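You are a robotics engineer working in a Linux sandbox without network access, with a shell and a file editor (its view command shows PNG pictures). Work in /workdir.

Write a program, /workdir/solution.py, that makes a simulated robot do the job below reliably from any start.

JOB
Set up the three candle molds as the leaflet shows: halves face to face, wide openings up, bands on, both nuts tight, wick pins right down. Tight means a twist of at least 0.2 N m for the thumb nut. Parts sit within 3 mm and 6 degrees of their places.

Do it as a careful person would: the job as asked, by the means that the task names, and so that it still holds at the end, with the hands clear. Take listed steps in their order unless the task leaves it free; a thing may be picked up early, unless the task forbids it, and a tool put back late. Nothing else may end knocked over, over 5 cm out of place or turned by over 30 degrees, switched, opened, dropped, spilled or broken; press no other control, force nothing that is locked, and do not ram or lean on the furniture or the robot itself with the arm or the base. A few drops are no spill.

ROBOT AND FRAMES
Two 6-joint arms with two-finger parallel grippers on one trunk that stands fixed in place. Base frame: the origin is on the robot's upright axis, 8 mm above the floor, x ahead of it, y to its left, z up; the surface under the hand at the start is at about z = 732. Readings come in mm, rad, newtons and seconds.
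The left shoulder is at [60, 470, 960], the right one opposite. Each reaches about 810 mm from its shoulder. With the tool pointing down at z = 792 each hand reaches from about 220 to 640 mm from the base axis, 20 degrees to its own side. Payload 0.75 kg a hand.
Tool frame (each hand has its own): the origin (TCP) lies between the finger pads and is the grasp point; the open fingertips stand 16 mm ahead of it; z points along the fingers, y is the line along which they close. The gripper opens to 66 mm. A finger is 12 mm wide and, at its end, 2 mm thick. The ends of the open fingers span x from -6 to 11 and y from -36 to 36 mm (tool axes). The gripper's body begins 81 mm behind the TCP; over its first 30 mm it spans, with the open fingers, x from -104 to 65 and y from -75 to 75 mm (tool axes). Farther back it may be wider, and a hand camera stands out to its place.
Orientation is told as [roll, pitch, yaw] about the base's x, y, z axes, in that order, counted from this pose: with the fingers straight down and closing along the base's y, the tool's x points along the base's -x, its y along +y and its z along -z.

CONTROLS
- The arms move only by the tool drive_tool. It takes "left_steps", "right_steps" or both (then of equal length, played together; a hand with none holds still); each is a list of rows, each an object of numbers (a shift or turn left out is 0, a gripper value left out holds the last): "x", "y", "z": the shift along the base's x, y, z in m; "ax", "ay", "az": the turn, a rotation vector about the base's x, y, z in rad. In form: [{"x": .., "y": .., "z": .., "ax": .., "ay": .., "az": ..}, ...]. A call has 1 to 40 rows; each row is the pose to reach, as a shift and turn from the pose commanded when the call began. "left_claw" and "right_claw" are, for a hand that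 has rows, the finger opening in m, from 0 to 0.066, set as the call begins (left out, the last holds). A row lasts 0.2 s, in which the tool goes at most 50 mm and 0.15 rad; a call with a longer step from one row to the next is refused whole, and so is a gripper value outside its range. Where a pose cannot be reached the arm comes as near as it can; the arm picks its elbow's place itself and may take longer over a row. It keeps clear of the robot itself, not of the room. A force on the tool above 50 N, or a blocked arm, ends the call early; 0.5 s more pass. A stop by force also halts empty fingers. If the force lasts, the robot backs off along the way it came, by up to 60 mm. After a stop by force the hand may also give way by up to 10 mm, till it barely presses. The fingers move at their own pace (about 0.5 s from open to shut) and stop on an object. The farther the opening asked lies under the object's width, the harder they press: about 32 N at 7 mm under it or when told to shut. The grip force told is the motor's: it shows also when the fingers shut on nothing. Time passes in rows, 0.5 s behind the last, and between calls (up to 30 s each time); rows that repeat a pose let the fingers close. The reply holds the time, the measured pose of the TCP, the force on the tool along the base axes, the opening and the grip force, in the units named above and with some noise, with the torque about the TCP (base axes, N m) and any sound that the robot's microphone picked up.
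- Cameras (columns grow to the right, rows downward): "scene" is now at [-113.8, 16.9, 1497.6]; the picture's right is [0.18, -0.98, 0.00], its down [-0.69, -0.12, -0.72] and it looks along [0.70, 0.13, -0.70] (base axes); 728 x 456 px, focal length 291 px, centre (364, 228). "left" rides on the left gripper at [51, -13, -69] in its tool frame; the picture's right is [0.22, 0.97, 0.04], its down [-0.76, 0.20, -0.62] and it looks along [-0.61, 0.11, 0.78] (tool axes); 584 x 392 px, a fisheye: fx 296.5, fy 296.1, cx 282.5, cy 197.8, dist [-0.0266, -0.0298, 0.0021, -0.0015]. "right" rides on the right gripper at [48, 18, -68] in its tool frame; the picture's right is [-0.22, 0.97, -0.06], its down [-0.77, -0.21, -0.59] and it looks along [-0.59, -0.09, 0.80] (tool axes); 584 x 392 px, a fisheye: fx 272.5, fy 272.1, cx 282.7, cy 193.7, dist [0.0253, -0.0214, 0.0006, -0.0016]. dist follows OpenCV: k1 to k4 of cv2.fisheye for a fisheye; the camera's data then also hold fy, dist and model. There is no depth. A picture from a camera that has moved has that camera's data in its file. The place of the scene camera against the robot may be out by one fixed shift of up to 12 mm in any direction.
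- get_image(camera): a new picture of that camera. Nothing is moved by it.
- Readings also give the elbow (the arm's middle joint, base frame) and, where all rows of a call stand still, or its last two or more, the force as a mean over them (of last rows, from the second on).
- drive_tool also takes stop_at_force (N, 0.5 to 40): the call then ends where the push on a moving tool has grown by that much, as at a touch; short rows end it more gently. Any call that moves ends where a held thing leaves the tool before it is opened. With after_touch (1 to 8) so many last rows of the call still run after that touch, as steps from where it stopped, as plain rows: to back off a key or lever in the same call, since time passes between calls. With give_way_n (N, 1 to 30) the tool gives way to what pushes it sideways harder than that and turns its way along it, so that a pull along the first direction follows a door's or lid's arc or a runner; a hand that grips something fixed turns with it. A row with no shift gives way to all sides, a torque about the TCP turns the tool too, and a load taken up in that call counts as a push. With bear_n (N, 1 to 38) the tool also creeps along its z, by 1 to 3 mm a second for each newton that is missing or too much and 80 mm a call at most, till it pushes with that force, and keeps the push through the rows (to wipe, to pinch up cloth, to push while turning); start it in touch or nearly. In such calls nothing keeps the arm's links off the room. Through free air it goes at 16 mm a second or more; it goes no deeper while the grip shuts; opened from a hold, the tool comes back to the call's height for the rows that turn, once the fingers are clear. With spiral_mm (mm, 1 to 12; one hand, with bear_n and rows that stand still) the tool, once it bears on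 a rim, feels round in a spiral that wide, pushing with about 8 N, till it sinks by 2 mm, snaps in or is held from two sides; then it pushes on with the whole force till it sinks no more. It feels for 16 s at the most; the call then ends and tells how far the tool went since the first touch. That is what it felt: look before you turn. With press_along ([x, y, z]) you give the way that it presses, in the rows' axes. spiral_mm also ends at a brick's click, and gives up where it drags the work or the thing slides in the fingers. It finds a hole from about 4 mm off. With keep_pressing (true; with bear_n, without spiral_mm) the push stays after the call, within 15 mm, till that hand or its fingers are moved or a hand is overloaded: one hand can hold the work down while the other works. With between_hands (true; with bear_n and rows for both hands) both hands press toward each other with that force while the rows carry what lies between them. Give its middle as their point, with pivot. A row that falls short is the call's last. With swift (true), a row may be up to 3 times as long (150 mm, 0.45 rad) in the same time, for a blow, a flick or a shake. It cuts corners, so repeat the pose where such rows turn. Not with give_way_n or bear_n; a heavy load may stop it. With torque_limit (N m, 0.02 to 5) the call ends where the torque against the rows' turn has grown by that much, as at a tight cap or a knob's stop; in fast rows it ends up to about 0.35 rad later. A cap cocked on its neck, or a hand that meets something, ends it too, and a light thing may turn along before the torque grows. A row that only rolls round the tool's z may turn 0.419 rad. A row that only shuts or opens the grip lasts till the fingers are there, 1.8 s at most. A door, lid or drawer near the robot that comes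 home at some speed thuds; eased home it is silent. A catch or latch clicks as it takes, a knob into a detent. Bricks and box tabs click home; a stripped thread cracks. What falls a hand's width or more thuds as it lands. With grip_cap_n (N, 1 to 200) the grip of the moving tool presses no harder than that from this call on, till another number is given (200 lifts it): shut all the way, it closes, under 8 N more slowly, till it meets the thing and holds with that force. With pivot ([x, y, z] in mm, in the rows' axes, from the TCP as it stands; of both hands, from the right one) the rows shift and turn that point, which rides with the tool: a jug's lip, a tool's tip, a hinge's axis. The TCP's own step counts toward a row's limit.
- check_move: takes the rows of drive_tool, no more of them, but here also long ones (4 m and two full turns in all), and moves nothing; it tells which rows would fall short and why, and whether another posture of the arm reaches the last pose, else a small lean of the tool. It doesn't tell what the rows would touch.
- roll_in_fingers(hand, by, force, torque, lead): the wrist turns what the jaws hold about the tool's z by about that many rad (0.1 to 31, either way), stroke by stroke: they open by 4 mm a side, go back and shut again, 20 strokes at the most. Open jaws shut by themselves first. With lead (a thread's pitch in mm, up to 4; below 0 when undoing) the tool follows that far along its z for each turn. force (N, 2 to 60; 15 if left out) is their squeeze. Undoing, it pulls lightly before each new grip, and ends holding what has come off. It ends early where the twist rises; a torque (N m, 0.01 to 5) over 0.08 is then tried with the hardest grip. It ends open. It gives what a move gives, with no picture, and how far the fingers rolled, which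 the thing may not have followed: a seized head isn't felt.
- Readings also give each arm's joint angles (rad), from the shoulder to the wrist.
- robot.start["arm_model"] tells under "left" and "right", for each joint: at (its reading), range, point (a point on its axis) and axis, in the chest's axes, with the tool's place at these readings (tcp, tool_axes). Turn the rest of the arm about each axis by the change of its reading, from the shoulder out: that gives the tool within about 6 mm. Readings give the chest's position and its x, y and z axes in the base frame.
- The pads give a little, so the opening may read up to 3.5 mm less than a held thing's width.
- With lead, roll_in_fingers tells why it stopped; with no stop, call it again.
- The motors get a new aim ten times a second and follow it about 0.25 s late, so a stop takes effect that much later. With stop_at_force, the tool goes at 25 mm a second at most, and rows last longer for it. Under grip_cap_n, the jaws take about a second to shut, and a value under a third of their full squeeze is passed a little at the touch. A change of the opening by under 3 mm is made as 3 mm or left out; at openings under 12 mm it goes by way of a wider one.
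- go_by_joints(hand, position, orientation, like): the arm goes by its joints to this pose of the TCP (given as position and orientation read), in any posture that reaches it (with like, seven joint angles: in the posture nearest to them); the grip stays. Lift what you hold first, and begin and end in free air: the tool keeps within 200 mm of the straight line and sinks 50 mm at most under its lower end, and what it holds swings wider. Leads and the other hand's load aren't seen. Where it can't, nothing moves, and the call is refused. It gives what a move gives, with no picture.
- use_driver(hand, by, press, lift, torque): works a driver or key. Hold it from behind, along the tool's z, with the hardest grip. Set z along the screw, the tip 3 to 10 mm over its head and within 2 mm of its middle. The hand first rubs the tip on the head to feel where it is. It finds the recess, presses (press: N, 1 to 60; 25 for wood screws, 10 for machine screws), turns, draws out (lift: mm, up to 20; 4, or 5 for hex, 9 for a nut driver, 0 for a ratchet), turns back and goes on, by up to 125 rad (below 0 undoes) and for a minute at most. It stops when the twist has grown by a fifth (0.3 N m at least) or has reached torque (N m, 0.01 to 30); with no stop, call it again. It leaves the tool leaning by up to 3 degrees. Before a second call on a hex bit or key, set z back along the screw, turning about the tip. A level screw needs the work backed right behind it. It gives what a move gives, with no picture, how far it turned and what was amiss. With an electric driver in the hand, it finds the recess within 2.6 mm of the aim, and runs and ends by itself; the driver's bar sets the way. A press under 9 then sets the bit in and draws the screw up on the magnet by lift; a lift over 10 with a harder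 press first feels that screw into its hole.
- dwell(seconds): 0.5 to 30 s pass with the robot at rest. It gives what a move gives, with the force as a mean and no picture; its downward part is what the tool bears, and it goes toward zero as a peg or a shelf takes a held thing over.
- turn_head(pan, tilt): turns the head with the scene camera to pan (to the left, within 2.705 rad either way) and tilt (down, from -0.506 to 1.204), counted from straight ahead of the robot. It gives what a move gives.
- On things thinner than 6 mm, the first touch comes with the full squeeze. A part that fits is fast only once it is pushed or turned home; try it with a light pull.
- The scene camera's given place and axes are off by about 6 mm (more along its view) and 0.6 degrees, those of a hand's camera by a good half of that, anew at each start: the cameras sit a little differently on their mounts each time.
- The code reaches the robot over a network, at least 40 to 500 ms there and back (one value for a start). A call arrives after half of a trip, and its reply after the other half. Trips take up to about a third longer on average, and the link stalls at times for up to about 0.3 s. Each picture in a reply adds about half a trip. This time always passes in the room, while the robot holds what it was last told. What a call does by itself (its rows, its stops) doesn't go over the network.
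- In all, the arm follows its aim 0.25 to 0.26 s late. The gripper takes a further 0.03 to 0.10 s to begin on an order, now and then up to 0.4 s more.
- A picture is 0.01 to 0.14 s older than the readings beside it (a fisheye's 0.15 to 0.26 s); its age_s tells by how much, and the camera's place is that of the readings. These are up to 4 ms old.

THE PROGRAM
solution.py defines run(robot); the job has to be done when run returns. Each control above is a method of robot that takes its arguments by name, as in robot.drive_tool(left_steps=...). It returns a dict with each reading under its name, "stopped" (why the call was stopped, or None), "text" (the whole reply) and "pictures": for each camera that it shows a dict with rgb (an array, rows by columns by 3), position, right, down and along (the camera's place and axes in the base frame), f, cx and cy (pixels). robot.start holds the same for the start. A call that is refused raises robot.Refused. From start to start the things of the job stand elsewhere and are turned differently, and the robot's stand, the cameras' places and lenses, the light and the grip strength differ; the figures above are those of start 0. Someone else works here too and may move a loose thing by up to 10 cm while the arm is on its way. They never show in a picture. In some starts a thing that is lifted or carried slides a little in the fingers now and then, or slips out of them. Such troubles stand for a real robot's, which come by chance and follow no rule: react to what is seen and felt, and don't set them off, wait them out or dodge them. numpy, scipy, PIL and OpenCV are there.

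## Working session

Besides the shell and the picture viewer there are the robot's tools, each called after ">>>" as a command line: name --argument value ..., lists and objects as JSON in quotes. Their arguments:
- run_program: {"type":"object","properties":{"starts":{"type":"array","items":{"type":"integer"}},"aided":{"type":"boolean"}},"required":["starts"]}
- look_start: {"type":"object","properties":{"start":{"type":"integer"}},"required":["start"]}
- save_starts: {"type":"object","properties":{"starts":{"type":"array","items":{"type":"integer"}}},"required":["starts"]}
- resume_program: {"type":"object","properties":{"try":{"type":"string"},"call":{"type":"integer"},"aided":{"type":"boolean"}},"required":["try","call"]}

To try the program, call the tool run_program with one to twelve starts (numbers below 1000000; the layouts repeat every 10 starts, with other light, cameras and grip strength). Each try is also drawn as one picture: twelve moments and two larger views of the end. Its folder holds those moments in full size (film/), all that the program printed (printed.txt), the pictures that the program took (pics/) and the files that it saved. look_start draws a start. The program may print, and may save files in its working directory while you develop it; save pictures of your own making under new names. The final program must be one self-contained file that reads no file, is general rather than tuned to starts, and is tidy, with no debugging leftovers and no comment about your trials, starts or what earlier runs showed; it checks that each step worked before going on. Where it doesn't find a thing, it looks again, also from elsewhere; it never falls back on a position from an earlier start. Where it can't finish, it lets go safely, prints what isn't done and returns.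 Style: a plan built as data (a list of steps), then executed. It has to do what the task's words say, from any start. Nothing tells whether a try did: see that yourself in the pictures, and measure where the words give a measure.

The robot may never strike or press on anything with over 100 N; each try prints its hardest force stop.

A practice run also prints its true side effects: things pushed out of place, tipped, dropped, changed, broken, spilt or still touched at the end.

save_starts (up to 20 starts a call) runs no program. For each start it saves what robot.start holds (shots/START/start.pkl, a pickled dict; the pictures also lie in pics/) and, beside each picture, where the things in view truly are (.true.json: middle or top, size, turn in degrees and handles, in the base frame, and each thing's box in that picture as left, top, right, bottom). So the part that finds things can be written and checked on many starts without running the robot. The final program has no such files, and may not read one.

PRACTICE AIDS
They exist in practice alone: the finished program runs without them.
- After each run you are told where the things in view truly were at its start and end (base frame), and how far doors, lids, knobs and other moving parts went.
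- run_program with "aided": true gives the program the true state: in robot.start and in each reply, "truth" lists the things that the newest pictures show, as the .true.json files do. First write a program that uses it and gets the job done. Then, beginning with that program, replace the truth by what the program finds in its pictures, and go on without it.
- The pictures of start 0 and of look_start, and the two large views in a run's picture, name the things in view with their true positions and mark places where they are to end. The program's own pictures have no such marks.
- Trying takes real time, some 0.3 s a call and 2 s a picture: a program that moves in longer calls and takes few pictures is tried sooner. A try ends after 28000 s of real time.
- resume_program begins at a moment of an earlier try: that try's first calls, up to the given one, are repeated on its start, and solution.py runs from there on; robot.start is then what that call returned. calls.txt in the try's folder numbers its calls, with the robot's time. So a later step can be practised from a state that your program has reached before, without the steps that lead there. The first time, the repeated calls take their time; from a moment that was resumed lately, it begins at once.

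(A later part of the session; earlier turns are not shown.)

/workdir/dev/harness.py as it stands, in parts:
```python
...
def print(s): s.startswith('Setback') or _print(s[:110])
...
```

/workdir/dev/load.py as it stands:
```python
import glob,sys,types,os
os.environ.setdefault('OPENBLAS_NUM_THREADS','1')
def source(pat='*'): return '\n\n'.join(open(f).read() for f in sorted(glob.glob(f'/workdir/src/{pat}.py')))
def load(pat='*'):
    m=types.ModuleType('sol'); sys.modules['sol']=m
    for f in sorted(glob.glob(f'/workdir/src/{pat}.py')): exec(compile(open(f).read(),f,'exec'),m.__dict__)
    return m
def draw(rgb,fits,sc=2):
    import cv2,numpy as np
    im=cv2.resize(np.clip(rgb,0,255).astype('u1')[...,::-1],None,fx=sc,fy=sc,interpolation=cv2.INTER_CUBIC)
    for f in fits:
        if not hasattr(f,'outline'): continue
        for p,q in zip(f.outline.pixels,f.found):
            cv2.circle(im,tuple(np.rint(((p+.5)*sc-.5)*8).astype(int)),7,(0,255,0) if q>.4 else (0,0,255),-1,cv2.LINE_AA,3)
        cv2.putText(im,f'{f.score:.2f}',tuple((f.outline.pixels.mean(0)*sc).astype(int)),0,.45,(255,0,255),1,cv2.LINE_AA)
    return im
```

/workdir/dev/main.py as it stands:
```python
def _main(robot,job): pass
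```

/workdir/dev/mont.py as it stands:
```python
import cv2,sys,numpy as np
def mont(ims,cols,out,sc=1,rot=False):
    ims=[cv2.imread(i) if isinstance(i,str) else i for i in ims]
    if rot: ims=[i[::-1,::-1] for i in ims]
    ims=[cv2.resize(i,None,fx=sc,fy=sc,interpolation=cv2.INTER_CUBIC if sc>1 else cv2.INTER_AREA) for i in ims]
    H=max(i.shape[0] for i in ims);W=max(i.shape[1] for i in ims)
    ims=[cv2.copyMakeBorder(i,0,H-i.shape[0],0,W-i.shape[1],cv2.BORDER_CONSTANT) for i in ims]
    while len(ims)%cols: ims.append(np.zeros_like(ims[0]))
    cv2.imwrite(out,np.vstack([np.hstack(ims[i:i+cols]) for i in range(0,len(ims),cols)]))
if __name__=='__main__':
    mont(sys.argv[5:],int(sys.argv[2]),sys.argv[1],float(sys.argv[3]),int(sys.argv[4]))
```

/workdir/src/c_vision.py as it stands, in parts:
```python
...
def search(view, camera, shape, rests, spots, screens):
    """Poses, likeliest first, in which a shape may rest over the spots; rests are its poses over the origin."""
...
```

```bash
cd /workdir && cat src/i_hands.py
```

```text
# --------------------------------------------------------------------------
# Picking parts up and putting them down
# --------------------------------------------------------------------------

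Hold = namedtuple("Hold", "rating arm grip turn")
NO_HOLD, ANY_HOLD = Hold(0, None, None, None), Hold(1, None, None, None)
POOR_HOLD = 0.04


def best_pair(takes, leaves=None):
    """The hold that does best both for taking and for leaving a part."""
    leaves = dict.fromkeys(takes, ANY_HOLD) if leaves is None else leaves
    return max((hold._replace(rating=hold.rating * leaves[key].rating * hold.grip.merit)
                for key, hold in takes.items() if key in leaves), key=lambda hold: hold.rating, default=NO_HOLD)


class Hands(Rig):
    def holds(self, room, name, T, lift, keys):
        """Of the (arm, grip) pairs, those that work on a part at T, best first."""
        found = []
        for arm, grip in keys:
            best = NO_HOLD
            for turn in HANDLING[name].alike:
                rating = room.rate(arm, grip.tool(T @ pose(R=turn), self.kit.scale), grip.width * self.kit.scale, lift)
                if rating > best.rating:
                    best = Hold(rating, arm, grip, turn)
                if rating == 1:
                    break
            found += [best] * int(best.rating > 0)
        return {hold[1:3]: hold for hold in sorted(found, key=lambda hold: -hold.rating * hold.grip.merit)}

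    def takes(self, part, without=(), odd=False):
        handling = HANDLING[part.name]
        choice = handling.fitting + handling.others + (odd_grips(part.name) if odd else [])
        return self.holds(Room(self, [part, *without]), part.name, part.pose(), handling.lift,
                          itertools.product(self.arms, choice))

    def any_takes(self, part):
        """The holds that work on a part, with makeshift ones if the usual ones do badly."""
        takes = self.takes(part)
        return takes if best_pair(takes).rating > POOR_HOLD else self.takes(part, odd=True)

    def free_space(self, keep_out=None):
        """For each cell of the table, how far the bare mat reaches around it."""
        bare = (np.abs(self.table_tones()) < (0.035, 0.035, 0.35)).all(-1)
        taken = np.vstack([other.cloud()[:, :2] for other in self.parts if other.parent not in self.arms])
        bare &= cKDTree(taken).query(GRID[..., :2])[0] > CELL
        for solid in self.base.solids()[:1] + [keep_out] * (keep_out is not None):
            bare &= solid.distance(WORK_AREA + (self.kit.table + 10) * Z).reshape(bare.shape) > 0
        return CELL * ndimage.distance_transform_edt(bare)

    def bare_places(self, part, space, rests):
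        """Poses in which the part could rest on the bare mat, with how roomy they are (0 to 1), in random order."""
        places = []
        for spot in chance.permutation(GRID[(space > 25) & (GRID[..., 0] < 620)])[:1500]:
            R = rot(chance.uniform(-np.pi, np.pi) * Z) @ chance.choice(rests)
            T = part.shape.resting(R, spot + self.kit.table * Z)
            cells = (part.cloud(T)[::3, :2] - GRID[0, 0, :2]) / CELL
            least = ndimage.map_coordinates(space, cells.T, order=1).min()
            if least > 14:
                places.append((0.3 + 0.7 * ramp(least, 14, 45), T))
        return places

    def stopover(self, part, takes, leaves, keep_out=None):
        """The best hold and place for putting a part on the table, as near upright as can be, to be taken anew."""
        space, best = self.free_space(keep_out), (0, None, None)
        rests = KINDS[part.name].rests[part.name == "pin":]
        for _, alike in itertools.groupby(rests, lambda R: round(R[2, 2])):
            if takes and best[0] == 0:
                best = self.best_place(part, takes, leaves, self.bare_places(part, space, list(alike)))
        return best

    def best_place(self, part, takes, leaves, places):
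        firsts, seconds = ([key for arm in self.arms for key in [key for key in holds if key[0] is arm][:8]]
                           for holds in (takes, leaves))
        room, limit, best = Room(self, [part]), best_pair(takes).rating, (0, None, None)
        reach = [max(min(norm((arm.shoulder - T[:3, 3])[:2]) for arm, _ in keys) for keys in (firsts, seconds or firsts))
                 for _, T in places]
        places = sorted(((roominess * (1 - ramp(abs(far - 400), 100, 350)), T)
                         for (roominess, T), far in zip(places, reach)), key=lambda place: -round(place[0], 1))
        for tried, (roominess, T) in enumerate(places):
            if best[0] > limit * roominess * (1 - tried / 400):
                break
            first = best_pair(takes, self.holds(room, part.name, T, 30, firsts))
            if first.rating * roominess > best[0]:
                second = best_pair(self.holds(room, part.name, T, 30, seconds), leaves)
                rating = first.rating * roominess * (0.01 + second.rating)
                if rating > best[0]:
                    best = rating, first, T
        return best

    def pick(self, part, hold, lift=0):
        """Take a part from where it lies, or from the other hand."""
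        arm, giver, width = hold.arm, part.parent, hold.grip.width * self.kit.scale
        part.relabel(hold.turn)
        T = hold.grip.tool(part.pose(), self.kit.scale)
        note('pick', part.name, part.middle(), arm.side, 'rating', hold.rating, 'lean', angle(T[:3, 2], -Z) / DEG, 'width', width, 'camera', 'above' if T[2, 0] > 0 else 'below')  # DEV
        self.travel(arm, backed(T, BACK_OFF), WIDE_OPEN)
        for _ in range(3):
            fit = self.look(arm, part)[1].get(part)
            before, T = T, hold.grip.tool(part.pose(), self.kit.scale)
            change = log(inverse(before) @ T)
            if fit is None or not fit.good() or norm(change[:3]) > 20 or norm(change[3:]) > 15 * DEG:
                raise Trouble(f"the {part.name} isn't where it was")
            if norm(change[:3]) < 3:
                break
            self.glide(arm, backed(T, BACK_OFF))
        self.glide(arm, backed(T, 32), opening=width + SPARE_OPENING + 4)
        self.reach_in(arm, T)
        part.attach(arm)
        part.width = width
        self.set_fingers({arm: 0})
        note('  width', arm.opening, 'of', width)  # DEV
        part.shake(1.5, 2)
        part.slip(2, 3)
        if abs(arm.opening + 1 - width) > 6:
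            self.snags.append(T)
            self.let_go(arm, giver)
            raise Trouble(f"the fingers missed the {part.name}")
        if giver:
            self.draw_back(giver, 2.5 * BACK_OFF)
        self.glide(arm, shifted(T, max(lift, HANDLING[part.name].lift) * Z), 8)

    def reach_in(self, arm, T):
        """Bring the open fingers round a part: line them up, go in, and stop if they meet something."""
        def miss():
            return apply(inverse(T) @ arm.pose(), TIP) - TIP

        if norm(miss()[:2]) > 3:
            self.settle(arm, backed(T, 30), within=3)
        for attempt in range(3):
            self.glide(arm, T, 6, gain=0)
            if norm(miss()) > 4: note('  reach miss', miss(), 'attempt', attempt, arm.trim * 1000)  # DEV
            if norm(miss()) > SNAG * (1 if attempt else 1.5):
                self.snags.append(T)
                self.glide(arm, backed(T, BACK_OFF))
                raise Trouble("something is in the fingers' way")
            arm.note_lag(0.4 if attempt else 0.6)
            if norm(miss()) < 1.4:
                break

    def draw_back(self, arm, mm=BACK_OFF):
        self.set_fingers({arm: arm.opening + SPARE_OPENING})
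        self.glide(arm, backed(arm.pose(), mm), 8)

    def let_go(self, arm, parent):
        """Leave the held part with its new parent."""
        part = self.held(arm)
        part.attach(parent)
        part.shake(1.5, 2)
        self.draw_back(arm)

    def hand_over(self, part, takes, leaves):
        """Pick a part up and pass it to the other hand in the air, so that it can be left; gives that arm."""
        pairs = [pair for pair in itertools.product(takes.values(), leaves.values()) if pair[0].arm is not pair[1].arm]
        room, best = Room(self, [part]), (0,)
        for pair in itertools.islice(itertools.cycle(pairs), 6000):
            first, second = pair
            T = pose(chance.normal((390, 0, self.kit.table + 220), 35), rot(chance.normal(0, 2, 3)))
            tools = [hold.grip.tool(T, self.kit.scale) for hold in pair]
            giving, taking = first.arm.joints(tools[0]), second.arm.joints(tools[1])
            slack = min(first.arm.slack(giving), second.arm.slack(taking),
                        first.arm.slack(first.arm.joints(backed(tools[0], 2.5 * BACK_OFF))))
            rating = first.rating * second.rating * ramp(slack, 0, 0.5)
            if rating > best[0]:
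                rating *= ramp(arm_gap(second.arm, taking, open_hand(WIDE_OPEN), first.arm.cloud(giving)), 0, 30)
            if rating > best[0]:
                rating *= min(room.rate(hold.arm, tool, hold.grip.width, 30) for hold, tool in zip(pair, tools))
                best = max(best, (rating, first, second, T), key=lambda option: option[0])
        if best[0] == 0:
            raise Trouble(f"the {part.name} can't be turned upright")
        _, first, second, T = best
        note('  hand over', best[0], T[:3, 3], 'up', T[:3, 2])  # DEV
        self.pick(part, first)
        self.check_load(first.arm)
        self.travel(first.arm, T @ inverse(part.value))
        self.check_load(first.arm)
        self.pick(part, second._replace(turn=np.eye(3)))
        self.park(first.arm)
        return second.arm

    def check_load(self, arm):
        """See how the part sits in the fingers; tells whether it was made out."""
        part = self.held(arm)
        for least in (CLEAR_SCORE, KEEP_SCORE, KEEP_SCORE):
            self.check_fingers(arm)
            fit = self.look(arm, part)[1].get(part)
            if fit and fit.good() and fit.score > least:
                return True
            part.slip(6, 12)
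        return False

    def best_turn(self, arm, T, lift):
        """Of the poses that look the same as T, the one in which the held part is best left."""
        part = self.held(arm)
        room = Room(self, [part])
        options = [T @ pose(R=turn) for turn in HANDLING[part.name].alike]
        ratings = [room.rate(arm, P @ inverse(part.value), arm.opening, lift) for P in options]
        if max(ratings) == 0:
            raise Trouble(f"the {part.name} can't be put there as it is held")
        return options[np.argmax(ratings)]

    def put_down(self, arm, T):
        part = self.held(arm)
        self.check_load(arm)
        T = self.best_turn(arm, T, 25)
        note('put down', part.name, T[:3, 3])  # DEV
        self.travel(arm, shifted(T, 25 * Z) @ inverse(part.value))
        self.check_load(arm)
        T = shifted(T, (self.kit.table - apply(T, part.shape.corners)[:, 2].min()) * Z)
        self.settle(arm, shifted(T, 6 * Z) @ inverse(part.value), within=2)
        self.glide(arm, shifted(T, -4 * Z) @ inverse(part.value), 2, gain=0)
        note('  rests at', part.pose()[2, 3] - T[2, 3], 'up', T[2, 2])  # DEV
        self.let_go(arm, None)

    def put_away(self, arm):
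        """Put the held part on any bare place."""
        part = self.held(arm)
        space, room = self.free_space(), Room(self, [part])
        for rest in KINDS[part.name].rests[part.name == "pin":] + [part.pose()[:3, :3]]:
            places = self.bare_places(part, space, [rest @ turn for turn in HANDLING[part.name].alike])
            ratings = [roominess * room.rate(arm, T @ inverse(part.value), arm.opening, 25)
                       / (600 + norm(T[:3, 3] - part.middle())) for roominess, T in places]
            if any(ratings):
                return self.put_down(arm, places[np.argmax(ratings)][1])
        return self.put_anyhow(arm)

    def put_anyhow(self, arm):
        """Lower the held part, as it hangs, onto the barest spot nearby."""
        part = self.held(arm)
        merits = self.free_space() - 0.2 * norm((GRID - part.middle())[..., :2], axis=-1)
        T = part.shape.resting(part.pose()[:3, :3], WORK_AREA[merits.argmax()] + self.kit.table * Z) @ inverse(part.value)
        self.travel(arm, shifted(T, max(0, self.kit.table + 3 - open_hand(WIDE_OPEN).lowest(T)) * Z))
        self.draw_back(arm)
        self.drop(part)

    def fetch(self, name, T, lift, near):
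        """Pick up a part of this kind, one of the near ones if any, so that it can be left at T; gives the arm."""
        inspected = []
        for _ in range(12):
            self.search_for(name)
            near = [part for part in near if part in self.loose(name)]
            leaves = self.holds(Room(self, near), name, T, lift, itertools.product(self.arms, HANDLING[name].fitting))
            if not leaves:
                raise Trouble(f"the place for the {name} can't be reached")
            offers = {part: self.takes(part) for part in near or self.loose(name)}
            part = max(offers, key=lambda part: min(best_pair(offers[part], leaves).rating, 0.7) + 0.1 * part.trust
                       + 0.3 * best_pair(offers[part]).rating + 0.2 * (part in inspected))
            if part not in inspected:
                self.inspect(part)
                inspected.append(part)
                continue
            takes = self.any_takes(part)
            if name == "bridge" and takes and not part.upright:
                return self.hand_over(part, takes, leaves)
            hold, (rating, first, place) = best_pair(takes, leaves), (0, None, None)
            if hold.rating < (0.03 if name == "pin" else 0.3):
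                rating, first, place = self.stopover(part, takes, leaves)
                note('  direct', hold.rating, 'stopover', rating, 'take', best_pair(takes).rating)  # DEV
            rise = lift * (norm((part.pose() - T)[:2, 3]) < 25)
            if rating > 1.5 * hold.rating:
                self.pick(part, first, rise)
                self.put_down(first.arm, place)
            elif hold.rating > 0.02:
                self.pick(part, hold, rise)
                return hold.arm
            else:
                self.make_room(part, takes)
            inspected, near = [], []
        raise Trouble(f"no {name} could be taken")

    def make_room(self, part, takes):
        """Move a neighbour that keeps the hand from a part, or else shift the part itself in any way."""
        middle, hold = part.middle(), best_pair(takes)
        near = sorted((other for other in self.loose() if other not in (part, self.base)),
                      key=lambda other: norm(other.cloud()[:, :2] - middle[:2], axis=1).min())
        for count, neighbour in enumerate(near[:5], 1):
            if best_pair(self.takes(part, near[:count])).rating > max(POOR_HOLD, 2 * hold.rating):
                return self.set_aside(neighbour, block((-150, -150, -99), (150, 150, 99)).placed(pose(middle)))
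        return self.shift(part, hold)

    def shift(self, part, hold):
        if hold is NO_HOLD:
            raise Trouble(f"the {part.name} can't be reached")
        self.pick(part, hold)
        self.put_away(hold.arm)

    def set_aside(self, part, keep_out):
        if not self.inspect(part):
            return
        takes = self.any_takes(part)
        from_above = dict.fromkeys(itertools.product(self.arms, HANDLING[part.name].fitting[:2]), ANY_HOLD)
        _, hold, place = self.stopover(part, takes, from_above, keep_out)
        if hold is None:
            self.shift(part, best_pair(takes))
        else:
            self.pick(part, hold)
            self.put_down(hold.arm, place)
```

```bash
cd /workdir && ls; ls -d */ | head -50; ls runs 2>/dev/null | tail -12; cat dev/harness.py; cat dev/rp.py; cat dev/build.py
```

```text
dev
old
pics
runs
shots
solution.py
src
start0
v
dev/
old/
pics/
runs/
shots/
src/
start0/
v/
029_start37
029_start38
030_start31
030_start39
030_start40
030_start41
030_start42
030_start43
030_start44
030_start45
030_start47
030_start48
# ---- development harness ----
import pickle as _pk, sys as _sys, types as _ty, time as _tm, traceback as _tb, os as _os, base64 as _b64, zlib as _zl
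np.set_printoptions(precision=1, suppress=True, linewidth=250, legacy='1.25')
class _Dev: n=0; clock=0; out=None; log=[]; root='.'; pics=True
_print=print
def print(s): s.startswith('Setback') or _print(s[:110])
def note(*a):
    s=' '.join(f'{x:.2f}' if isinstance(x,(float,np.floating)) else ('['+' '.join(f'{v:.1f}' for v in x.ravel())+']') if isinstance(x,np.ndarray) else str(x) for x in a)
    _print(f'{_Dev.n} {_Dev.clock:.0f}s {s}',file=_Dev.out,flush=True)
def overlay(view,fits,tag,solids=()):
    if not _Dev.pics: return
    sc=2; im=cv2.resize(np.clip(view.rgb,0,255).astype('u1')[...,::-1],None,fx=sc,fy=sc,interpolation=cv2.INTER_CUBIC)
    for s in solids:
        if s.centre[2]>20: cv2.polylines(im,[cv2.convexHull(((view.project(s.corners)+.5)*sc).astype(np.int32))],True,(0,255,255),1)
    for f in fits:
        if not hasattr(f,'outline'): continue
        for p,q in zip(f.outline.pixels,f.found):
            cv2.circle(im,tuple(np.rint(((p+.5)*sc-.5)*8).astype(int).tolist()),7,(0,255,0) if q>.4 else (0,0,255),-1,cv2.LINE_AA,3)
        cv2.putText(im,f'{f.score:.2f}',tuple((f.outline.pixels.max(0)*sc).astype(int).tolist()),0,.5,(255,0,255),1,cv2.LINE_AA)
    cv2.putText(im,f'{_Dev.n} {tag}',(5,20),0,.7,(255,255,255),2)
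    cv2.imwrite(f'{_Dev.root}/o{_Dev.n:04d}.jpg',im,[cv2.IMWRITE_JPEG_QUALITY,85])
class _Rec:
    def __init__(s,r): s.r=r; s.start=r.start; s.Refused=r.Refused; s.keep('start',{},r.start)
    def keep(s,name,k,o):
        _Dev.log.append((name,k,{**o,'pictures':{c:{a:b for a,b in p.items() if a!='rgb'} for c,p in o['pictures'].items()}},_Dev.n))
    def __getattr__(s,name):
        def f(**k):
            o=getattr(s.r,name)(**k); _Dev.n+=1; _Dev.clock=o.get('clock',_Dev.clock); s.keep(name,k,o)
            odd=[l for l in o['text'].split('\n') if l and not l.startswith(('clock','left_','right_','left joints','right joints','chest','head pan','stops so far'))]
            if odd and name!='get_image': note('TEXT',' | '.join(odd)[:400])
            return o
        return f
def _register():
    m=_ty.ModuleType('sol'); m.__dict__.update({k:v for k,v in globals().items() if k!='__name__'})
    for v in list(globals().values()):
        if isinstance(v,type) and v.__module__==Scene.__module__ and v is not Scene: v.__module__='sol'
    Scene.__module__='sol'; _sys.modules['sol']=m
def snapshot(job,focus):
    job.focus=focus; checkpoint(job,None,'l')
def checkpoint(job,tag,p='c'):
    r=job.robot; job.robot=None; sh=job.kit.shapes; job.kit.shapes={}
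    try: open(f'{_Dev.root}/{p}{_Dev.n:04d}.ck','wb').write(_zl.compress(_pk.dumps(job)))
    finally: job.robot=r; job.kit.shapes=sh
    if tag: note('=====',tag,'cpu',round(_tm.process_time()))
class _Stop(BaseException): pass
def begin(job,step,done):
    job.at=PLAN.index(step); checkpoint(job,f'{job.at} {step.title}')
    if job.at==1: note('scale',job.kit.scale*100,'table',job.kit.table,*[f'{p.name}{p.trust}{p.middle()[:2].round().astype(int)}' for p in job.parts])
    if job.at>=_UNTIL: _main(job.robot,job); raise _Stop
def restore(job,done):
    if _STATE:
        r=job.robot; _,_Dev.n,st=min(_STATE,key=lambda s:abs(s[0]-r.start['clock'])); job=_pk.loads(_zl.decompress(_b64.b64decode(st))); job.robot=r; done=set(PLAN[:job.at])
    return job,(set(PLAN)-{PLAN[i] for i in _STEPS} if _STEPS else done)
_run=run
def run(robot):
    _register(); _Dev.out=open('trace.txt','w')
    if _STATE: Job.__init__=lambda s,r: setattr(s,'robot',r)
    try: _run(_Rec(robot)); note('===== returned cpu',round(_tm.process_time()))
    except _Stop: pass
    except Exception: note(_tb.format_exc(limit=-4)); print('CRASH')
    finally: _pk.dump(_Dev.log,open('log.pkl','wb'))
"""helpers: load a checkpoint, pictures of a run by call number"""
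import sys,pickle,zlib,glob; sys.path.insert(0,'/workdir/dev')
from load import *; m=load(); from sol import *
from mont import mont
np.set_printoptions(precision=2,suppress=True,linewidth=220,legacy='1.25')
m.note=print; m.snapshot=m.overlay=m.checkpoint=lambda *a:0
def ck(run,n,p='c'): return pickle.loads(zlib.decompress(open(f'/workdir/runs/{run}/{p}{n:04d}.ck','rb').read()))
def logof(run): return pickle.load(open(f'/workdir/runs/{run}/log.pkl','rb'))
def pic(run,n):
    G=[x for x in logof(run) if x[0]=='get_image']; F=[f for f in sorted(glob.glob(f'/workdir/runs/{run}/pics/*.png'),key=lambda f:int(f.split('/')[-1].split('_')[0]))][-len(G):]
    for x,f in zip(G,F):
        if x[3]==n: p=dict(x[2]['pictures'][x[1]['camera']]); assert x[1]['camera'] in f; p['rgb']=cv2.imread(f)[...,::-1]; return p
def upto(j,run,a,b):
    for name,k,r,n in logof(run):
        if a<n<=b and 'left_position' in r:
            for arm in j.arms: arm.read(r)
def plane(p,T,s,o,u,v,ur,vr,k=8,grid=5,gain=1):
    """rectified picture of plane o+a*u+b*v (nominal mm) of a part at T in the camera frame"""
    view=View(p); a=np.arange(ur[0],ur[1],1/k); b=np.arange(vr[1],vr[0],-1/k)
    P=np.array(o)+a[None,:,None]*np.array(u)+b[:,None,None]*np.array(v)
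    im=np.clip(gain*cv2.remap(np.float32(p['rgb']),np.float32(view.project(apply(T,P*s))),None,cv2.INTER_CUBIC),0,255).astype('u1')[...,::-1].copy()
    for x in range(-(-ur[0]//grid)*grid,ur[1],grid):
        for y in range(-(-vr[0]//grid)*grid,vr[1],grid): cv2.circle(im,(int((x-ur[0])*k),int((vr[1]-y)*k)),1,(0,0,255),-1)
        if x%(2*grid)==0: cv2.putText(im,str(x),(int((x-ur[0])*k)-8,12),0,.35,(0,255,255))
    for y in range(-(-vr[0]//grid)*grid,vr[1],grid):
        if y%(2*grid)==0: cv2.putText(im,str(y),(0,int((vr[1]-y)*k)+4),0,.35,(0,255,255))
    return im
"""build.py [main=dev/x.py] [ck=runs/../cNNNN.ck] | final"""
import sys,base64,re; sys.path.insert(0,'/workdir/dev')
from load import source
a=dict(x.split('=') if '=' in x else (x,1) for x in sys.argv[1:]); s=source()
if 'final' in a: s=''.join(l for l in s.splitlines(True) if not l.rstrip().endswith('# DEV'))
else:
    s+='\n\n'+open('/workdir/dev/harness.py').read()+'\n'+open(a.get('main','/workdir/dev/main.py')).read()
    s+=f"\n_STEPS=[{a.get('steps','')}]"
    s+=f"\n_UNTIL={int(a.get('until',999))}\n"
    import pickle,os
    def clock(f): return [x[2]['clock'] for x in pickle.load(open(os.path.dirname(f)+'/log.pkl','rb')) if x[3]<=int(f[-7:-3]) and 'clock' in x[2]][-1]
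    s+='_STATE='+repr([(clock(f),int(f[-7:-3]),base64.b64encode(open(f,'rb').read())) for f in a['ck'].split(',')] if 'ck' in a else None)+'\n'
compile(s,'solution.py','exec'); open('/workdir/solution.py','w').write(s); print(len(s.splitlines()),'lines',len(s),'bytes')
```

```bash
cd /workdir && awk '$1>=545 && $1<=680' runs/030_start40/trace.txt | cut -c1-190
```

```text
546 1448s   turned 5.195 lag 0.009 twist 0.07 open 24.6
548 1449s   look left base:0.63/8 *nut:0.93/5
548 1449s   nut 0.04 base [263.9 16.2] -89.98
549 1452s ===== 15 set the right nut on its stud cpu 142
551 1457s   look right base:0.71/2 half:0.56/3 *nut:0.99/1
551 1457s   turns nut 0.99 by 0 lead 0.33 up 1.00
551 1457s pick nut [422.0 -158.7 737.2] right rating 1.00 lean 0.00 width 26.85 camera below
553 1464s   look right pin:0.21/0 *nut:0.93/2
557 1470s   width 24.00 of 26.85
558 1472s ===== holding cpu 144
559 1472s   look right *nut:0.96/1
561 1478s   look right *nut:0.96/1
561 1478s   doubt 0.85 [0.2 1.0] at [-3.0 0.1 20.6]
564 1493s   look left *nut:0.53/1
564 1493s   doubt 0.83 [0.2 1.0] at [-2.3 0.4 20.0]
567 1509s   look left *nut:0.59/1
567 1509s   doubt 0.51 [-1.0 0.0] at [-2.1 0.4 20.1]
570 1520s   settled [0.7 -0.2 11.1] attempt 1
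571 1522s   sink [-1.6 0.6 4.0]
572 1523s   sink [-3.6 1.7 4.0]
576 1528s   settled [-0.6 -0.4 11.0] attempt 2
577 1530s   sink [1.2 0.4 1.4]
578 1531s   home [1.4 1.1 -2.8]
581 1535s   look right *nut:0.86/0
581 1535s   sits nut [1.3 0.5 -3.3] [-0.0 -0.3 -0.6]
581 1535s ===== 16 run the right nut down cpu 147
584 1545s   look right base:0.68/20 *nut:0.84/2
584 1545s   nut 5.48 base [264.9 14.3] -89.54
588 1560s   turned 5.195 lag 0.004 twist -0.01 open 26.2
590 1562s   look right *nut:0.87/1
590 1562s   nut 4.12 base [265.3 14.3] -89.54
594 1582s   turned 5.192 lag 0.007 twist 0.03 open 24.6
596 1584s   look right *nut:0.91/0
596 1584s   nut 2.92 base [265.6 14.4] -89.48
600 1604s   turned 5.190 lag 0.009 twist 0.03 open 26.2
602 1605s   look right *nut:0.88/4
602 1605s   nut 1.60 base [265.1 13.7] -89.71
606 1626s   turned 5.192 lag 0.006 twist 0.04 open 24.3
608 1627s   look right *nut:0.91/1
608 1627s   nut 0.87 base [263.8 12.5] -90.35
612 1644s   turned 2.836 lag 0.009 twist 0.08 open 25.9
614 1646s   look right base:0.86/5 *nut:0.86/6
614 1646s   nut 1.93 base [262.6 13.7] -90.12
618 1663s   turned 5.173 lag 0.029 twist 0.24 open 25.1
620 1665s   look right *nut:0.88/1
620 1665s   nut 0.79 base [262.8 13.9] -90.36
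624 1681s TEXT stopped in row 11 (right hand): the held thing left the tool; the commanded pose is now the measured one
624 1681s SETBACK a move ended early: stopped in row 11 (right hand): the held thing left the tool; the commanded pose is now the measured one
629 1697s   look left *base:0.88/2
632 1714s   look right *base:0.91/3
632 1714s ===== 16 run the right nut down cpu 149
634 1720s   look right base:0.66/20 *nut:0.82/2
634 1720s   nut 2.22 base [262.2 25.6] -90.88
638 1732s TEXT stopped in row 19 (right hand): the held thing left the tool; the commanded pose is now the measured one
638 1732s SETBACK a move ended early: stopped in row 19 (right hand): the held thing left the tool; the commanded pose is now the measured one
643 1747s   look left *base:0.83/2
646 1765s   look right *base:0.91/2
646 1765s ===== 16 run the right nut down cpu 151
648 1770s   look right base:0.67/15 *nut:0.83/2 band:0.02/0 band:0.00/0
648 1770s   nut 2.83 base [267.9 41.0] -89.13
653 1785s TEXT stopped in row 26 (right hand): the held thing left the tool; the commanded pose is now the measured one
653 1785s SETBACK a move ended early: stopped in row 26 (right hand): the held thing left the tool; the commanded pose is now the measured one
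658 1800s   look left *base:0.90/2
661 1818s   look right *base:0.92/2
661 1818s ===== 16 run the right nut down cpu 152
663 1824s   look right base:0.68/4 *nut:0.85/1 band:0.00/0 band:0.00/0
663 1824s   nut 3.18 base [261.2 32.5] -93.41
667 1835s TEXT stopped in row 17 (right hand): the held thing left the tool; the commanded pose is now the measured one
667 1835s SETBACK a move ended early: stopped in row 17 (right hand): the held thing left the tool; the commanded pose is now the measured one
672 1850s   look left *base:0.89/1
675 1868s   look right *base:0.93/1
675 1868s ===== 16 run the right nut down cpu 153
677 1874s   look right base:0.58/7 *nut:0.84/1 band:0.01/0 band:0.00/0
677 1874s   nut 3.46 base [265.1 46.4] -92.56
```

```bash
cd /workdir && cat > dev/t_nuts.py <<'E'
import sys,re,glob
for d in sorted(sum((glob.glob(f'runs/{a}*') for a in sys.argv[1:]),[])):
    out=[]; step=None
    for l in open(d+'/trace.txt'):
        m=re.search(r'===== (\d+) (.*) cpu',l)
        if m:
            step=m[2]
            if 'nut' in step and 'set' not in step: out.append(f'\n   {m[1]}:'); tot=0; tw=[]
        if step and 'nut' in step and 'set' not in step:
            m=re.search(r'turned (\S+) lag (\S+) twist (\S+)',l)
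            if m: tot+=float(m[1]); tw.append(float(m[3]))
            m=re.search(r'  nut (\S+) base',l)
            if m: out.append((f'({tot:.1f} t{max(tw):.2f}) ' if tw else '')+m[1]); tot=0; tw=[]
            if 'SETBACK' in l: out.append('SB')
    print(d,' '.join(out)[:900])
E
python3 dev/t_nuts.py 030_start3 030_start4[1345] 029_start3[0-4]
```

```text
runs/029_start30 
   14: 8.92 (5.2 t0.06) 7.89 (5.2 t0.07) 6.75 (5.2 t0.02) 5.62 (5.2 t0.00) 4.45 (5.2 t0.00) 3.43 (5.2 t0.02) 2.37 (5.2 t0.06) 1.32 (5.1 t0.06) 0.33 
   16: 8.19 (5.2 t0.04) 7.11 (5.2 t0.04) 5.94 (5.2 t0.00) 4.82 (5.2 t-0.01) 3.75 (5.2 t0.02) 2.72 (5.2 t0.01) 1.70 (5.2 t0.03) 0.68 (1.9 t0.01) 1.06 (3.8 t0.00) 0.52 (1.1 t0.01) 0.46 
   17: 0.41 (2.2 t0.20) -0.06 
   18: 0.67 (5.2 t0.33) -0.49 
   19: -0.04 (0.5 t0.40) 0.05 
   20: -0.42 (0.3 t0.42) -0.35
runs/029_start32 
   14: 6.34 (5.2 t0.03) 6.55 (5.2 t0.05) 5.39 (5.2 t0.02) 4.16 (5.2 t0.08) 3.02 (5.2 t0.02) 2.00 (5.2 t0.04) 0.92 (3.1 t0.00) 0.34 
   16: 6.92 (5.2 t0.05) 5.81 (5.2 t0.07) 4.75 (5.2 t0.04) 3.58 (5.2 t0.03) 2.53 (5.2 t0.06) 1.37 (5.2 t0.04) 0.30 
   17: 0.39 (3.5 t0.20) 1.02 
   18: 0.03 (1.6 t0.39) -0.18 
   19: 0.80 (1.4 t0.36) 0.73 
   20: -0.38 SB 
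   20: -0.15 (0.0 t0.48) -0.34
runs/029_start33 
   14: 5.88 (5.2 t0.07) 5.28 (5.2 t0.03) 3.98 (5.2 t0.03) 2.75 (5.2 t0.05) 1.75 (5.2 t0.06) 0.84 (2.7 t0.06) 0.74 (2.2 t0.04) 0.25 
   16: 5.85 (5.2 t0.05) 4.43 (5.2 t0.01) 3.23 (5.2 t-0.01) 2.25 (5.2 t0.06) 1.18 (4.4 t0.06) 0.98 (3.4 t0.01) 0.51 (1.0 t0.04) 0.42 
   17: 0.36 (1.6 t0.23) -0.06 
   18: 0.49 (1.2 t0.38) 0.11 
   19: 0.04 (1.0 t0.41) -0.15 
   20: -0.01 (0.3 t0.38) -0.26
runs/029_start34 
   14: 8.37 (5.2 t0.08) 7.92 (5.2 t0.03) 6.89 (5.2 t0.05) 5.76 (5.2 t0.03) 4.68 (5.2 t0.02) 3.67 (5.2 t-0.01) 2.25 (5.2 t0.04) 1.30 (5.0 t0.05) 0.31 
   16: 8.17 (5.2 t0.06) 7.42 (5.2 t0.07) 6.38 (5.2 t0.04) 5.37 (5.2 t0.05) 4.42 (5.2 t0.07) 3.02 (5.2 t0.03) 2.04 (5.2 t0.01) 0.91 (3.1 t0.04) 0.92 (3.1 t0.07) 0.29 
   17: 0.48 (2.1 t0.21) 0.02 
   18: 0.87 (5.2 t0.27) -0.33 (0.4 t0.40) -0.11 
   19: 0.05 (0.4 t0.36) 0.08 
   20: -0.33 (0.1 t0.42) -0.45
runs/030_start31 
   14: 6.22 (5.2 t0.03) 5.93 (5.2 t0.02) 4.86 (5.2 t0.05) 3.74 (5.2 t0.00) 2.62 (5.2 t0.05) 1.55 (5.2 t0.00) 0.43 
   16: 6.42 (5.2 t0.03) 5.31 (5.2 t0.09) 4.18 (5.2 t0.05) 3.09 (5.2 t0.03) 2.14 (5.2 t0.02) 1.14 (4.2 t0.02) 0.81 (2.5 t0.04) 0.59 (1.5 t0.03) 0.44 
   17: 0.59 (0.6 t0.22) 0.81 
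   18: 0.73 (4.9 t0.40) -0.95 
   19: 0.88 (0.4 t0.38) 0.50 
   20: -0.89 (0.0 t0.48) -0.96
runs/030_start39 
   14: 7.32 (5.2 t0.03) 6.56 (5.2 t0.03) 5.46 (5.2 t0.01) 4.45 (5.2 t0.03) 3.36 (5.2 t0.02) 2.29 (5.2 t0.04) 1.13 (4.2 t0.02) 0.47 
   16: 6.63 (5.2 t-0.01) 5.45 (5.2 t0.05) 4.31 (5.2 t0.04) 3.24 (5.2 t0.04) 2.14 (5.2 t0.04) 1.19 (4.5 t0.04) 0.61 (1.5 t0.01) 0.99 (3.5 t0.06) 0.38 
   17: 0.65 (2.4 t0.21) -0.17 
   18: 0.43 (4.0 t0.42) -0.27 
   19: 0.32 (1.2 t0.39) -0.09 
   20: -0.34 (0.1 t0.48) -0.35
runs/030_start41 
   14: 6.86 (5.2 t0.03) 6.21 (5.2 t0.01) 5.20 (5.2 t0.02) 4.09 (5.2 t0.01) 2.69 (5.2 t0.04) 1.21 (4.6 t0.05) 0.23 
   16: 6.07 (5.2 t0.05) 4.76 (5.2 t0.00) 3.72 (5.2 t0.00) 2.65 (5.2 t0.03) 1.66 (5.2 t0.05) 0.68 (1.9 t0.03) 1.02 (3.6 t0.04) 0.36 
   17: 0.68 (2.9 t0.23) -0.05 
   18: 0.65 (4.5 t0.45) -0.34 
   19: 0.11 (1.3 t0.40) -0.37 
   20: -0.22 (0.1 t0.39) -0.22
runs/030_start43 
   14: 5.63 (5.2 t0.01) 5.39 (5.2 t0.07) 4.28 (5.2 t0.01) 2.30 (5.2 t0.04) 1.08 (3.9 t0.02) 0.76 (2.3 t0.02) 1.08 (3.9 t0.03) 0.03 
   16: 5.71 (5.2 t0.06) 4.43 (5.2 t0.05) 3.31 (5.2 t-0.02) 2.26 (5.2 t0.01) 1.22 (4.6 t0.02) 0.29 
   17: 0.93 (5.3 t0.07) -0.21 (0.2 t0.22) 0.11 
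   18: -0.45 (1.1 t0.43) -1.04 
   19: 0.01 (1.2 t0.37) -0.16 
   20: -1.29 (0.3 t0.46) -1.32
runs/030_start44 
   14: 7.81 (5.2 t0.08) 7.68 (5.2 t0.03) 6.54 (5.2 t-0.02) 5.41 (5.2 t0.05) 4.34 (5.2 t0.04) 3.14 (5.2 t0.02) 2.17 (5.2 t0.06) 1.14 (4.2 t-0.03) 0.08 
   16: 8.58 (5.2 t0.01) 7.27 (5.2 t0.01) 6.02 (5.2 t0.06) 4.89 (5.2 t0.01) 3.89 (5.2 t-0.03) 2.81 (5.2 t0.03) 1.99 (5.2 t0.03) 1.04 (3.7 t0.02) 1.08 (3.9 t0.05) 0.33 
   17: 0.89 (0.9 t0.24) 0.56 
   18: 0.25 (5.2 t0.27) -0.48 (0.7 t0.37) 0.15 
   19: 0.50 (0.5 t0.32) 0.31 
   20: -0.19 (0.0 t0.46) -0.42
runs/030_start45 
   14: 7.06 (5.2 t0.03) 6.37 (5.2 t-0.02) 5.32 (5.2 t0.01) 4.27 (5.2 t0.00) 3.19 (5.2 t0.01) 2.03 (5.2 t-0.02) 0.94 (3.2 t0.01) 0.73 (2.2 t0.01) 0.43 
   16: 5.99 (5.2 t0.04) 5.80 (5.2 t0.03) 5.23 (5.2 t0.00) 4.42 (5.2 t0.06) 3.48 (5.2 t0.05) 2.56 (5.2 t0.04) 1.60 (5.2 t-0.02) 0.56 (1.3 t0.04) 0.52 (1.1 t0.17) -0.01 
   17: -0.05 (-0.3 t0.19) -0.40 
   18: 0.07 (3.2 t0.50) -0.66 
   19: -0.54 (0.1 t0.38) -0.41 
   20: -0.57 (0.0 t0.47) -0.61
```

```bash
cd /workdir && python3 dev/mont.py v/m.jpg 3 0.5 0 runs/030_start40/o0{590,602,608,614,620,634}.jpg; ls runs/030_start40 | grep -v -E '^(o|l|c)[0-9]{4}'
```

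```text
calls.txt
film
film.png
log.pkl
pics
printed.txt
solution.py
trace.txt
```

```bash
cd /workdir && cat > dev/t_nuts2.py <<'E'
import sys,re,glob,numpy as np
A=[]
for d in sorted(sum((glob.glob(f'runs/{a}*') for a in sys.argv[1:]),[])):
    out=[]; step=None
    for l in open(d+'/trace.txt'):
        m=re.search(r'===== (\d+) (.*) cpu',l)
        if m:
            step=int(m[1])
            if step in (17,18,19,20): out.append(f'\n  {m[1]}:'); tot=0
        m=re.search(r'turned (\S+) lag (\S+) twist (\S+) open (\S+)',l)
        if m: A.append((float(m[2]),float(m[3]),step))
        if m and step in (17,18,19,20):
            tot+=float(m[1]); out.append(f'{tot:.2f}:{1000*float(m[2]):.0f}')
    print(d,' '.join(out)[:1200])
A=np.array(A); print(np.polyfit(A[:,0],A[:,1],1),np.std(A[:,1]-np.polyval(np.polyfit(A[:,0],A[:,1],1),A[:,0])))
F=A[A[:,2]<17]; print('free',F[:,0].mean(),F[:,0].std(),F[:,0].max(),F[:,1].mean(),F[:,1].std())
E
python3 dev/t_nuts2.py 030_start3 030_start4[14] 029_start3[04]
```

```text
runs/029_start30 
  17: 0.03:6 0.29:3 0.54:1 0.78:6 1.04:1 1.29:4 1.54:0 1.78:9 2.04:1 2.28:8 2.53:8 2.78:9 3.03:7 3.27:23 3.29:27 3.33:24 2.16:-9 
  18: 0.03:6 0.28:5 0.54:2 0.78:6 1.03:6 1.28:7 1.53:7 1.78:7 2.04:4 2.29:3 2.54:2 2.79:2 3.04:4 3.28:5 3.54:2 3.79:-2 4.04:2 4.27:17 4.42:10 4.55:21 4.66:28 4.71:29 4.75:32 4.79:27 4.83:32 4.87:30 4.89:35 4.93:32 4.96:31 4.98:35 5.02:33 5.04:34 5.07:34 5.10:38 5.13:42 5.16:42 5.18:44 5.22:39 
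  19: 0.02:19 0.26:25 0.35:34 0.40:38 0.43:37 0.46:41 0.49:39 0.52:36 0.55:42 
  20: 0.03:14 0.24:54 0.27:52 0.30:55
runs/029_start34 
  17: 0.03:8 0.28:5 0.52:11 0.78:5 1.03:7 1.28:8 1.53:7 1.78:8 2.03:10 2.28:9 2.53:6 2.78:8 3.02:12 3.26:24 3.30:19 3.32:24 2.15:-4 
  18: 0.04:-2 0.28:9 0.54:7 0.79:6 1.04:8 1.29:3 1.54:4 1.79:9 2.04:6 2.29:9 2.54:7 2.79:5 3.04:7 3.28:9 3.53:9 3.78:11 4.03:12 4.27:24 4.52:19 4.65:20 4.78:25 4.88:26 4.98:28 5.07:25 5.13:36 5.17:37 5.21:37 5.23:15 5.36:31 5.39:35 5.42:35 5.45:32 5.47:43 5.50:43 5.53:45 5.56:44 
  19: 0.02:18 0.25:39 0.28:36 0.31:40 0.34:39 0.37:41 0.40:43 0.43:43 
  20: 0.01:34 0.02:46 0.05:48
runs/030_start31 
  17: 0.02:16 0.08:14 0.17:11 0.31:13 0.51:9 0.77:5 1.01:9 1.26:9 1.51:13 1.75:20 1.78:21 0.61:-6 
  18: 0.03:6 0.08:15 0.18:6 0.32:3 0.52:8 0.78:-1 1.02:4 1.27:1 1.52:6 1.77:3 2.02:7 2.27:2 2.53:-1 2.77:5 3.03:-0 3.27:6 3.52:6 3.77:7 4.01:12 4.26:20 4.51:22 4.63:31 4.69:35 4.72:33 4.75:41 4.78:34 4.80:43 4.84:38 4.87:36 4.89:46 
  19: 0.02:29 0.08:31 0.15:33 0.19:34 0.23:37 0.27:41 0.30:41 0.33:38 0.35:47 0.39:44 0.41:48 0.44:48 
  20: 0.00:41 0.02:56
runs/030_start39 
  17: 0.04:1 0.09:6 0.18:6 0.31:8 0.52:4 0.77:7 1.02:5 1.27:4 1.52:1 1.78:-2 2.03:-2 2.27:2 2.52:4 2.77:1 3.02:3 3.27:9 3.50:22 3.53:27 3.56:24 2.40:-14 
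  18: 0.03:12 0.10:1 0.18:10 0.32:-0 0.52:4 0.78:-1 1.02:8 1.28:1 1.53:2 1.78:0 2.03:1 2.28:3 2.53:-2 2.77:5 3.02:9 3.27:10 3.51:15 3.75:24 3.88:42 3.90:44 3.93:43 3.96:46 
  19: 0.02:13 0.08:13 0.17:14 0.31:11 0.50:20 0.75:27 0.77:31 0.80:33 0.83:37 0.86:34 0.89:32 0.91:40 0.95:38 0.97:39 1.00:40 1.03:41 1.06:39 1.09:43 1.12:38 1.15:44 1.18:43 
  20: 0.01:30 0.05:53 0.07:57
runs/030_start41 
  17: 0.04:3 0.09:8 0.18:9 0.32:4 0.52:5 0.77:3 1.02:4 1.27:3 1.53:-0 1.77:4 2.03:1 2.28:1 2.52:2 2.78:-0 3.02:1 3.27:5 3.52:5 3.77:9 4.01:20 4.03:22 4.06:26 2.89:-6 
  18: 0.03:13 0.09:17 0.19:4 0.32:9 0.52:14 0.76:17 1.02:6 1.27:9 1.52:6 1.77:9 2.02:9 2.27:12 2.52:11 2.77:11 3.02:8 3.27:12 3.51:16 3.77:7 4.02:13 4.26:23 4.35:40 4.40:39 4.43:42 4.46:42 4.48:50 4.52:44 4.53:57 
  19: 0.02:12 0.09:6 0.17:11 0.30:19 0.44:18 0.58:20 0.71:26 0.80:27 0.86:29 0.91:33 0.95:33 0.99:36 1.02:38 1.05:37 1.08:36 1.11:41 1.14:36 1.17:38 1.20:38 1.23:40 1.26:41 1.28:43 
  20: 0.00:39 0.02:55 0.05:52 0.08:49
runs/030_start44 
  17: 0.04:4 0.09:8 0.18:9 0.32:5 0.52:10 0.77:12 1.01:17 1.27:6 1.52:8 1.77:11 2.01:23 2.03:27 2.06:26 0.90:-8 
  18: 0.04:2 0.09:3 0.18:2 0.31:10 0.52:2 0.77:5 1.02:3 1.27:8 1.52:3 1.77:3 2.02:5 2.27:8 2.52:5 2.77:5 3.02:5 3.27:2 3.52:3 3.77:4 4.02:6 4.27:6 4.51:13 4.76:17 5.00:20 5.11:27 5.17:29 5.24:32 5.26:20 5.32:24 5.40:28 5.50:29 5.57:31 5.61:42 5.64:36 5.67:38 5.70:40 5.73:44 5.76:37 5.79:37 5.82:36 5.85:40 5.89:35 5.91:41 5.94:37 5.97:45 
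  19: 0.02:13 0.07:23 0.15:36 0.19:41 0.23:34 0.26:36 0.28:39 0.31:40 0.35:35 0.37:43 0.40:43 0.44:36 0.47:37 0.50:30 
  20: 0.00:40 0.02:51
[ 8.12236655 -0.01102775] 0.034887452488004234
free 0.005893617021276596 0.0037287499619657006 0.015 0.03042553191489361 0.024141202248306987
```

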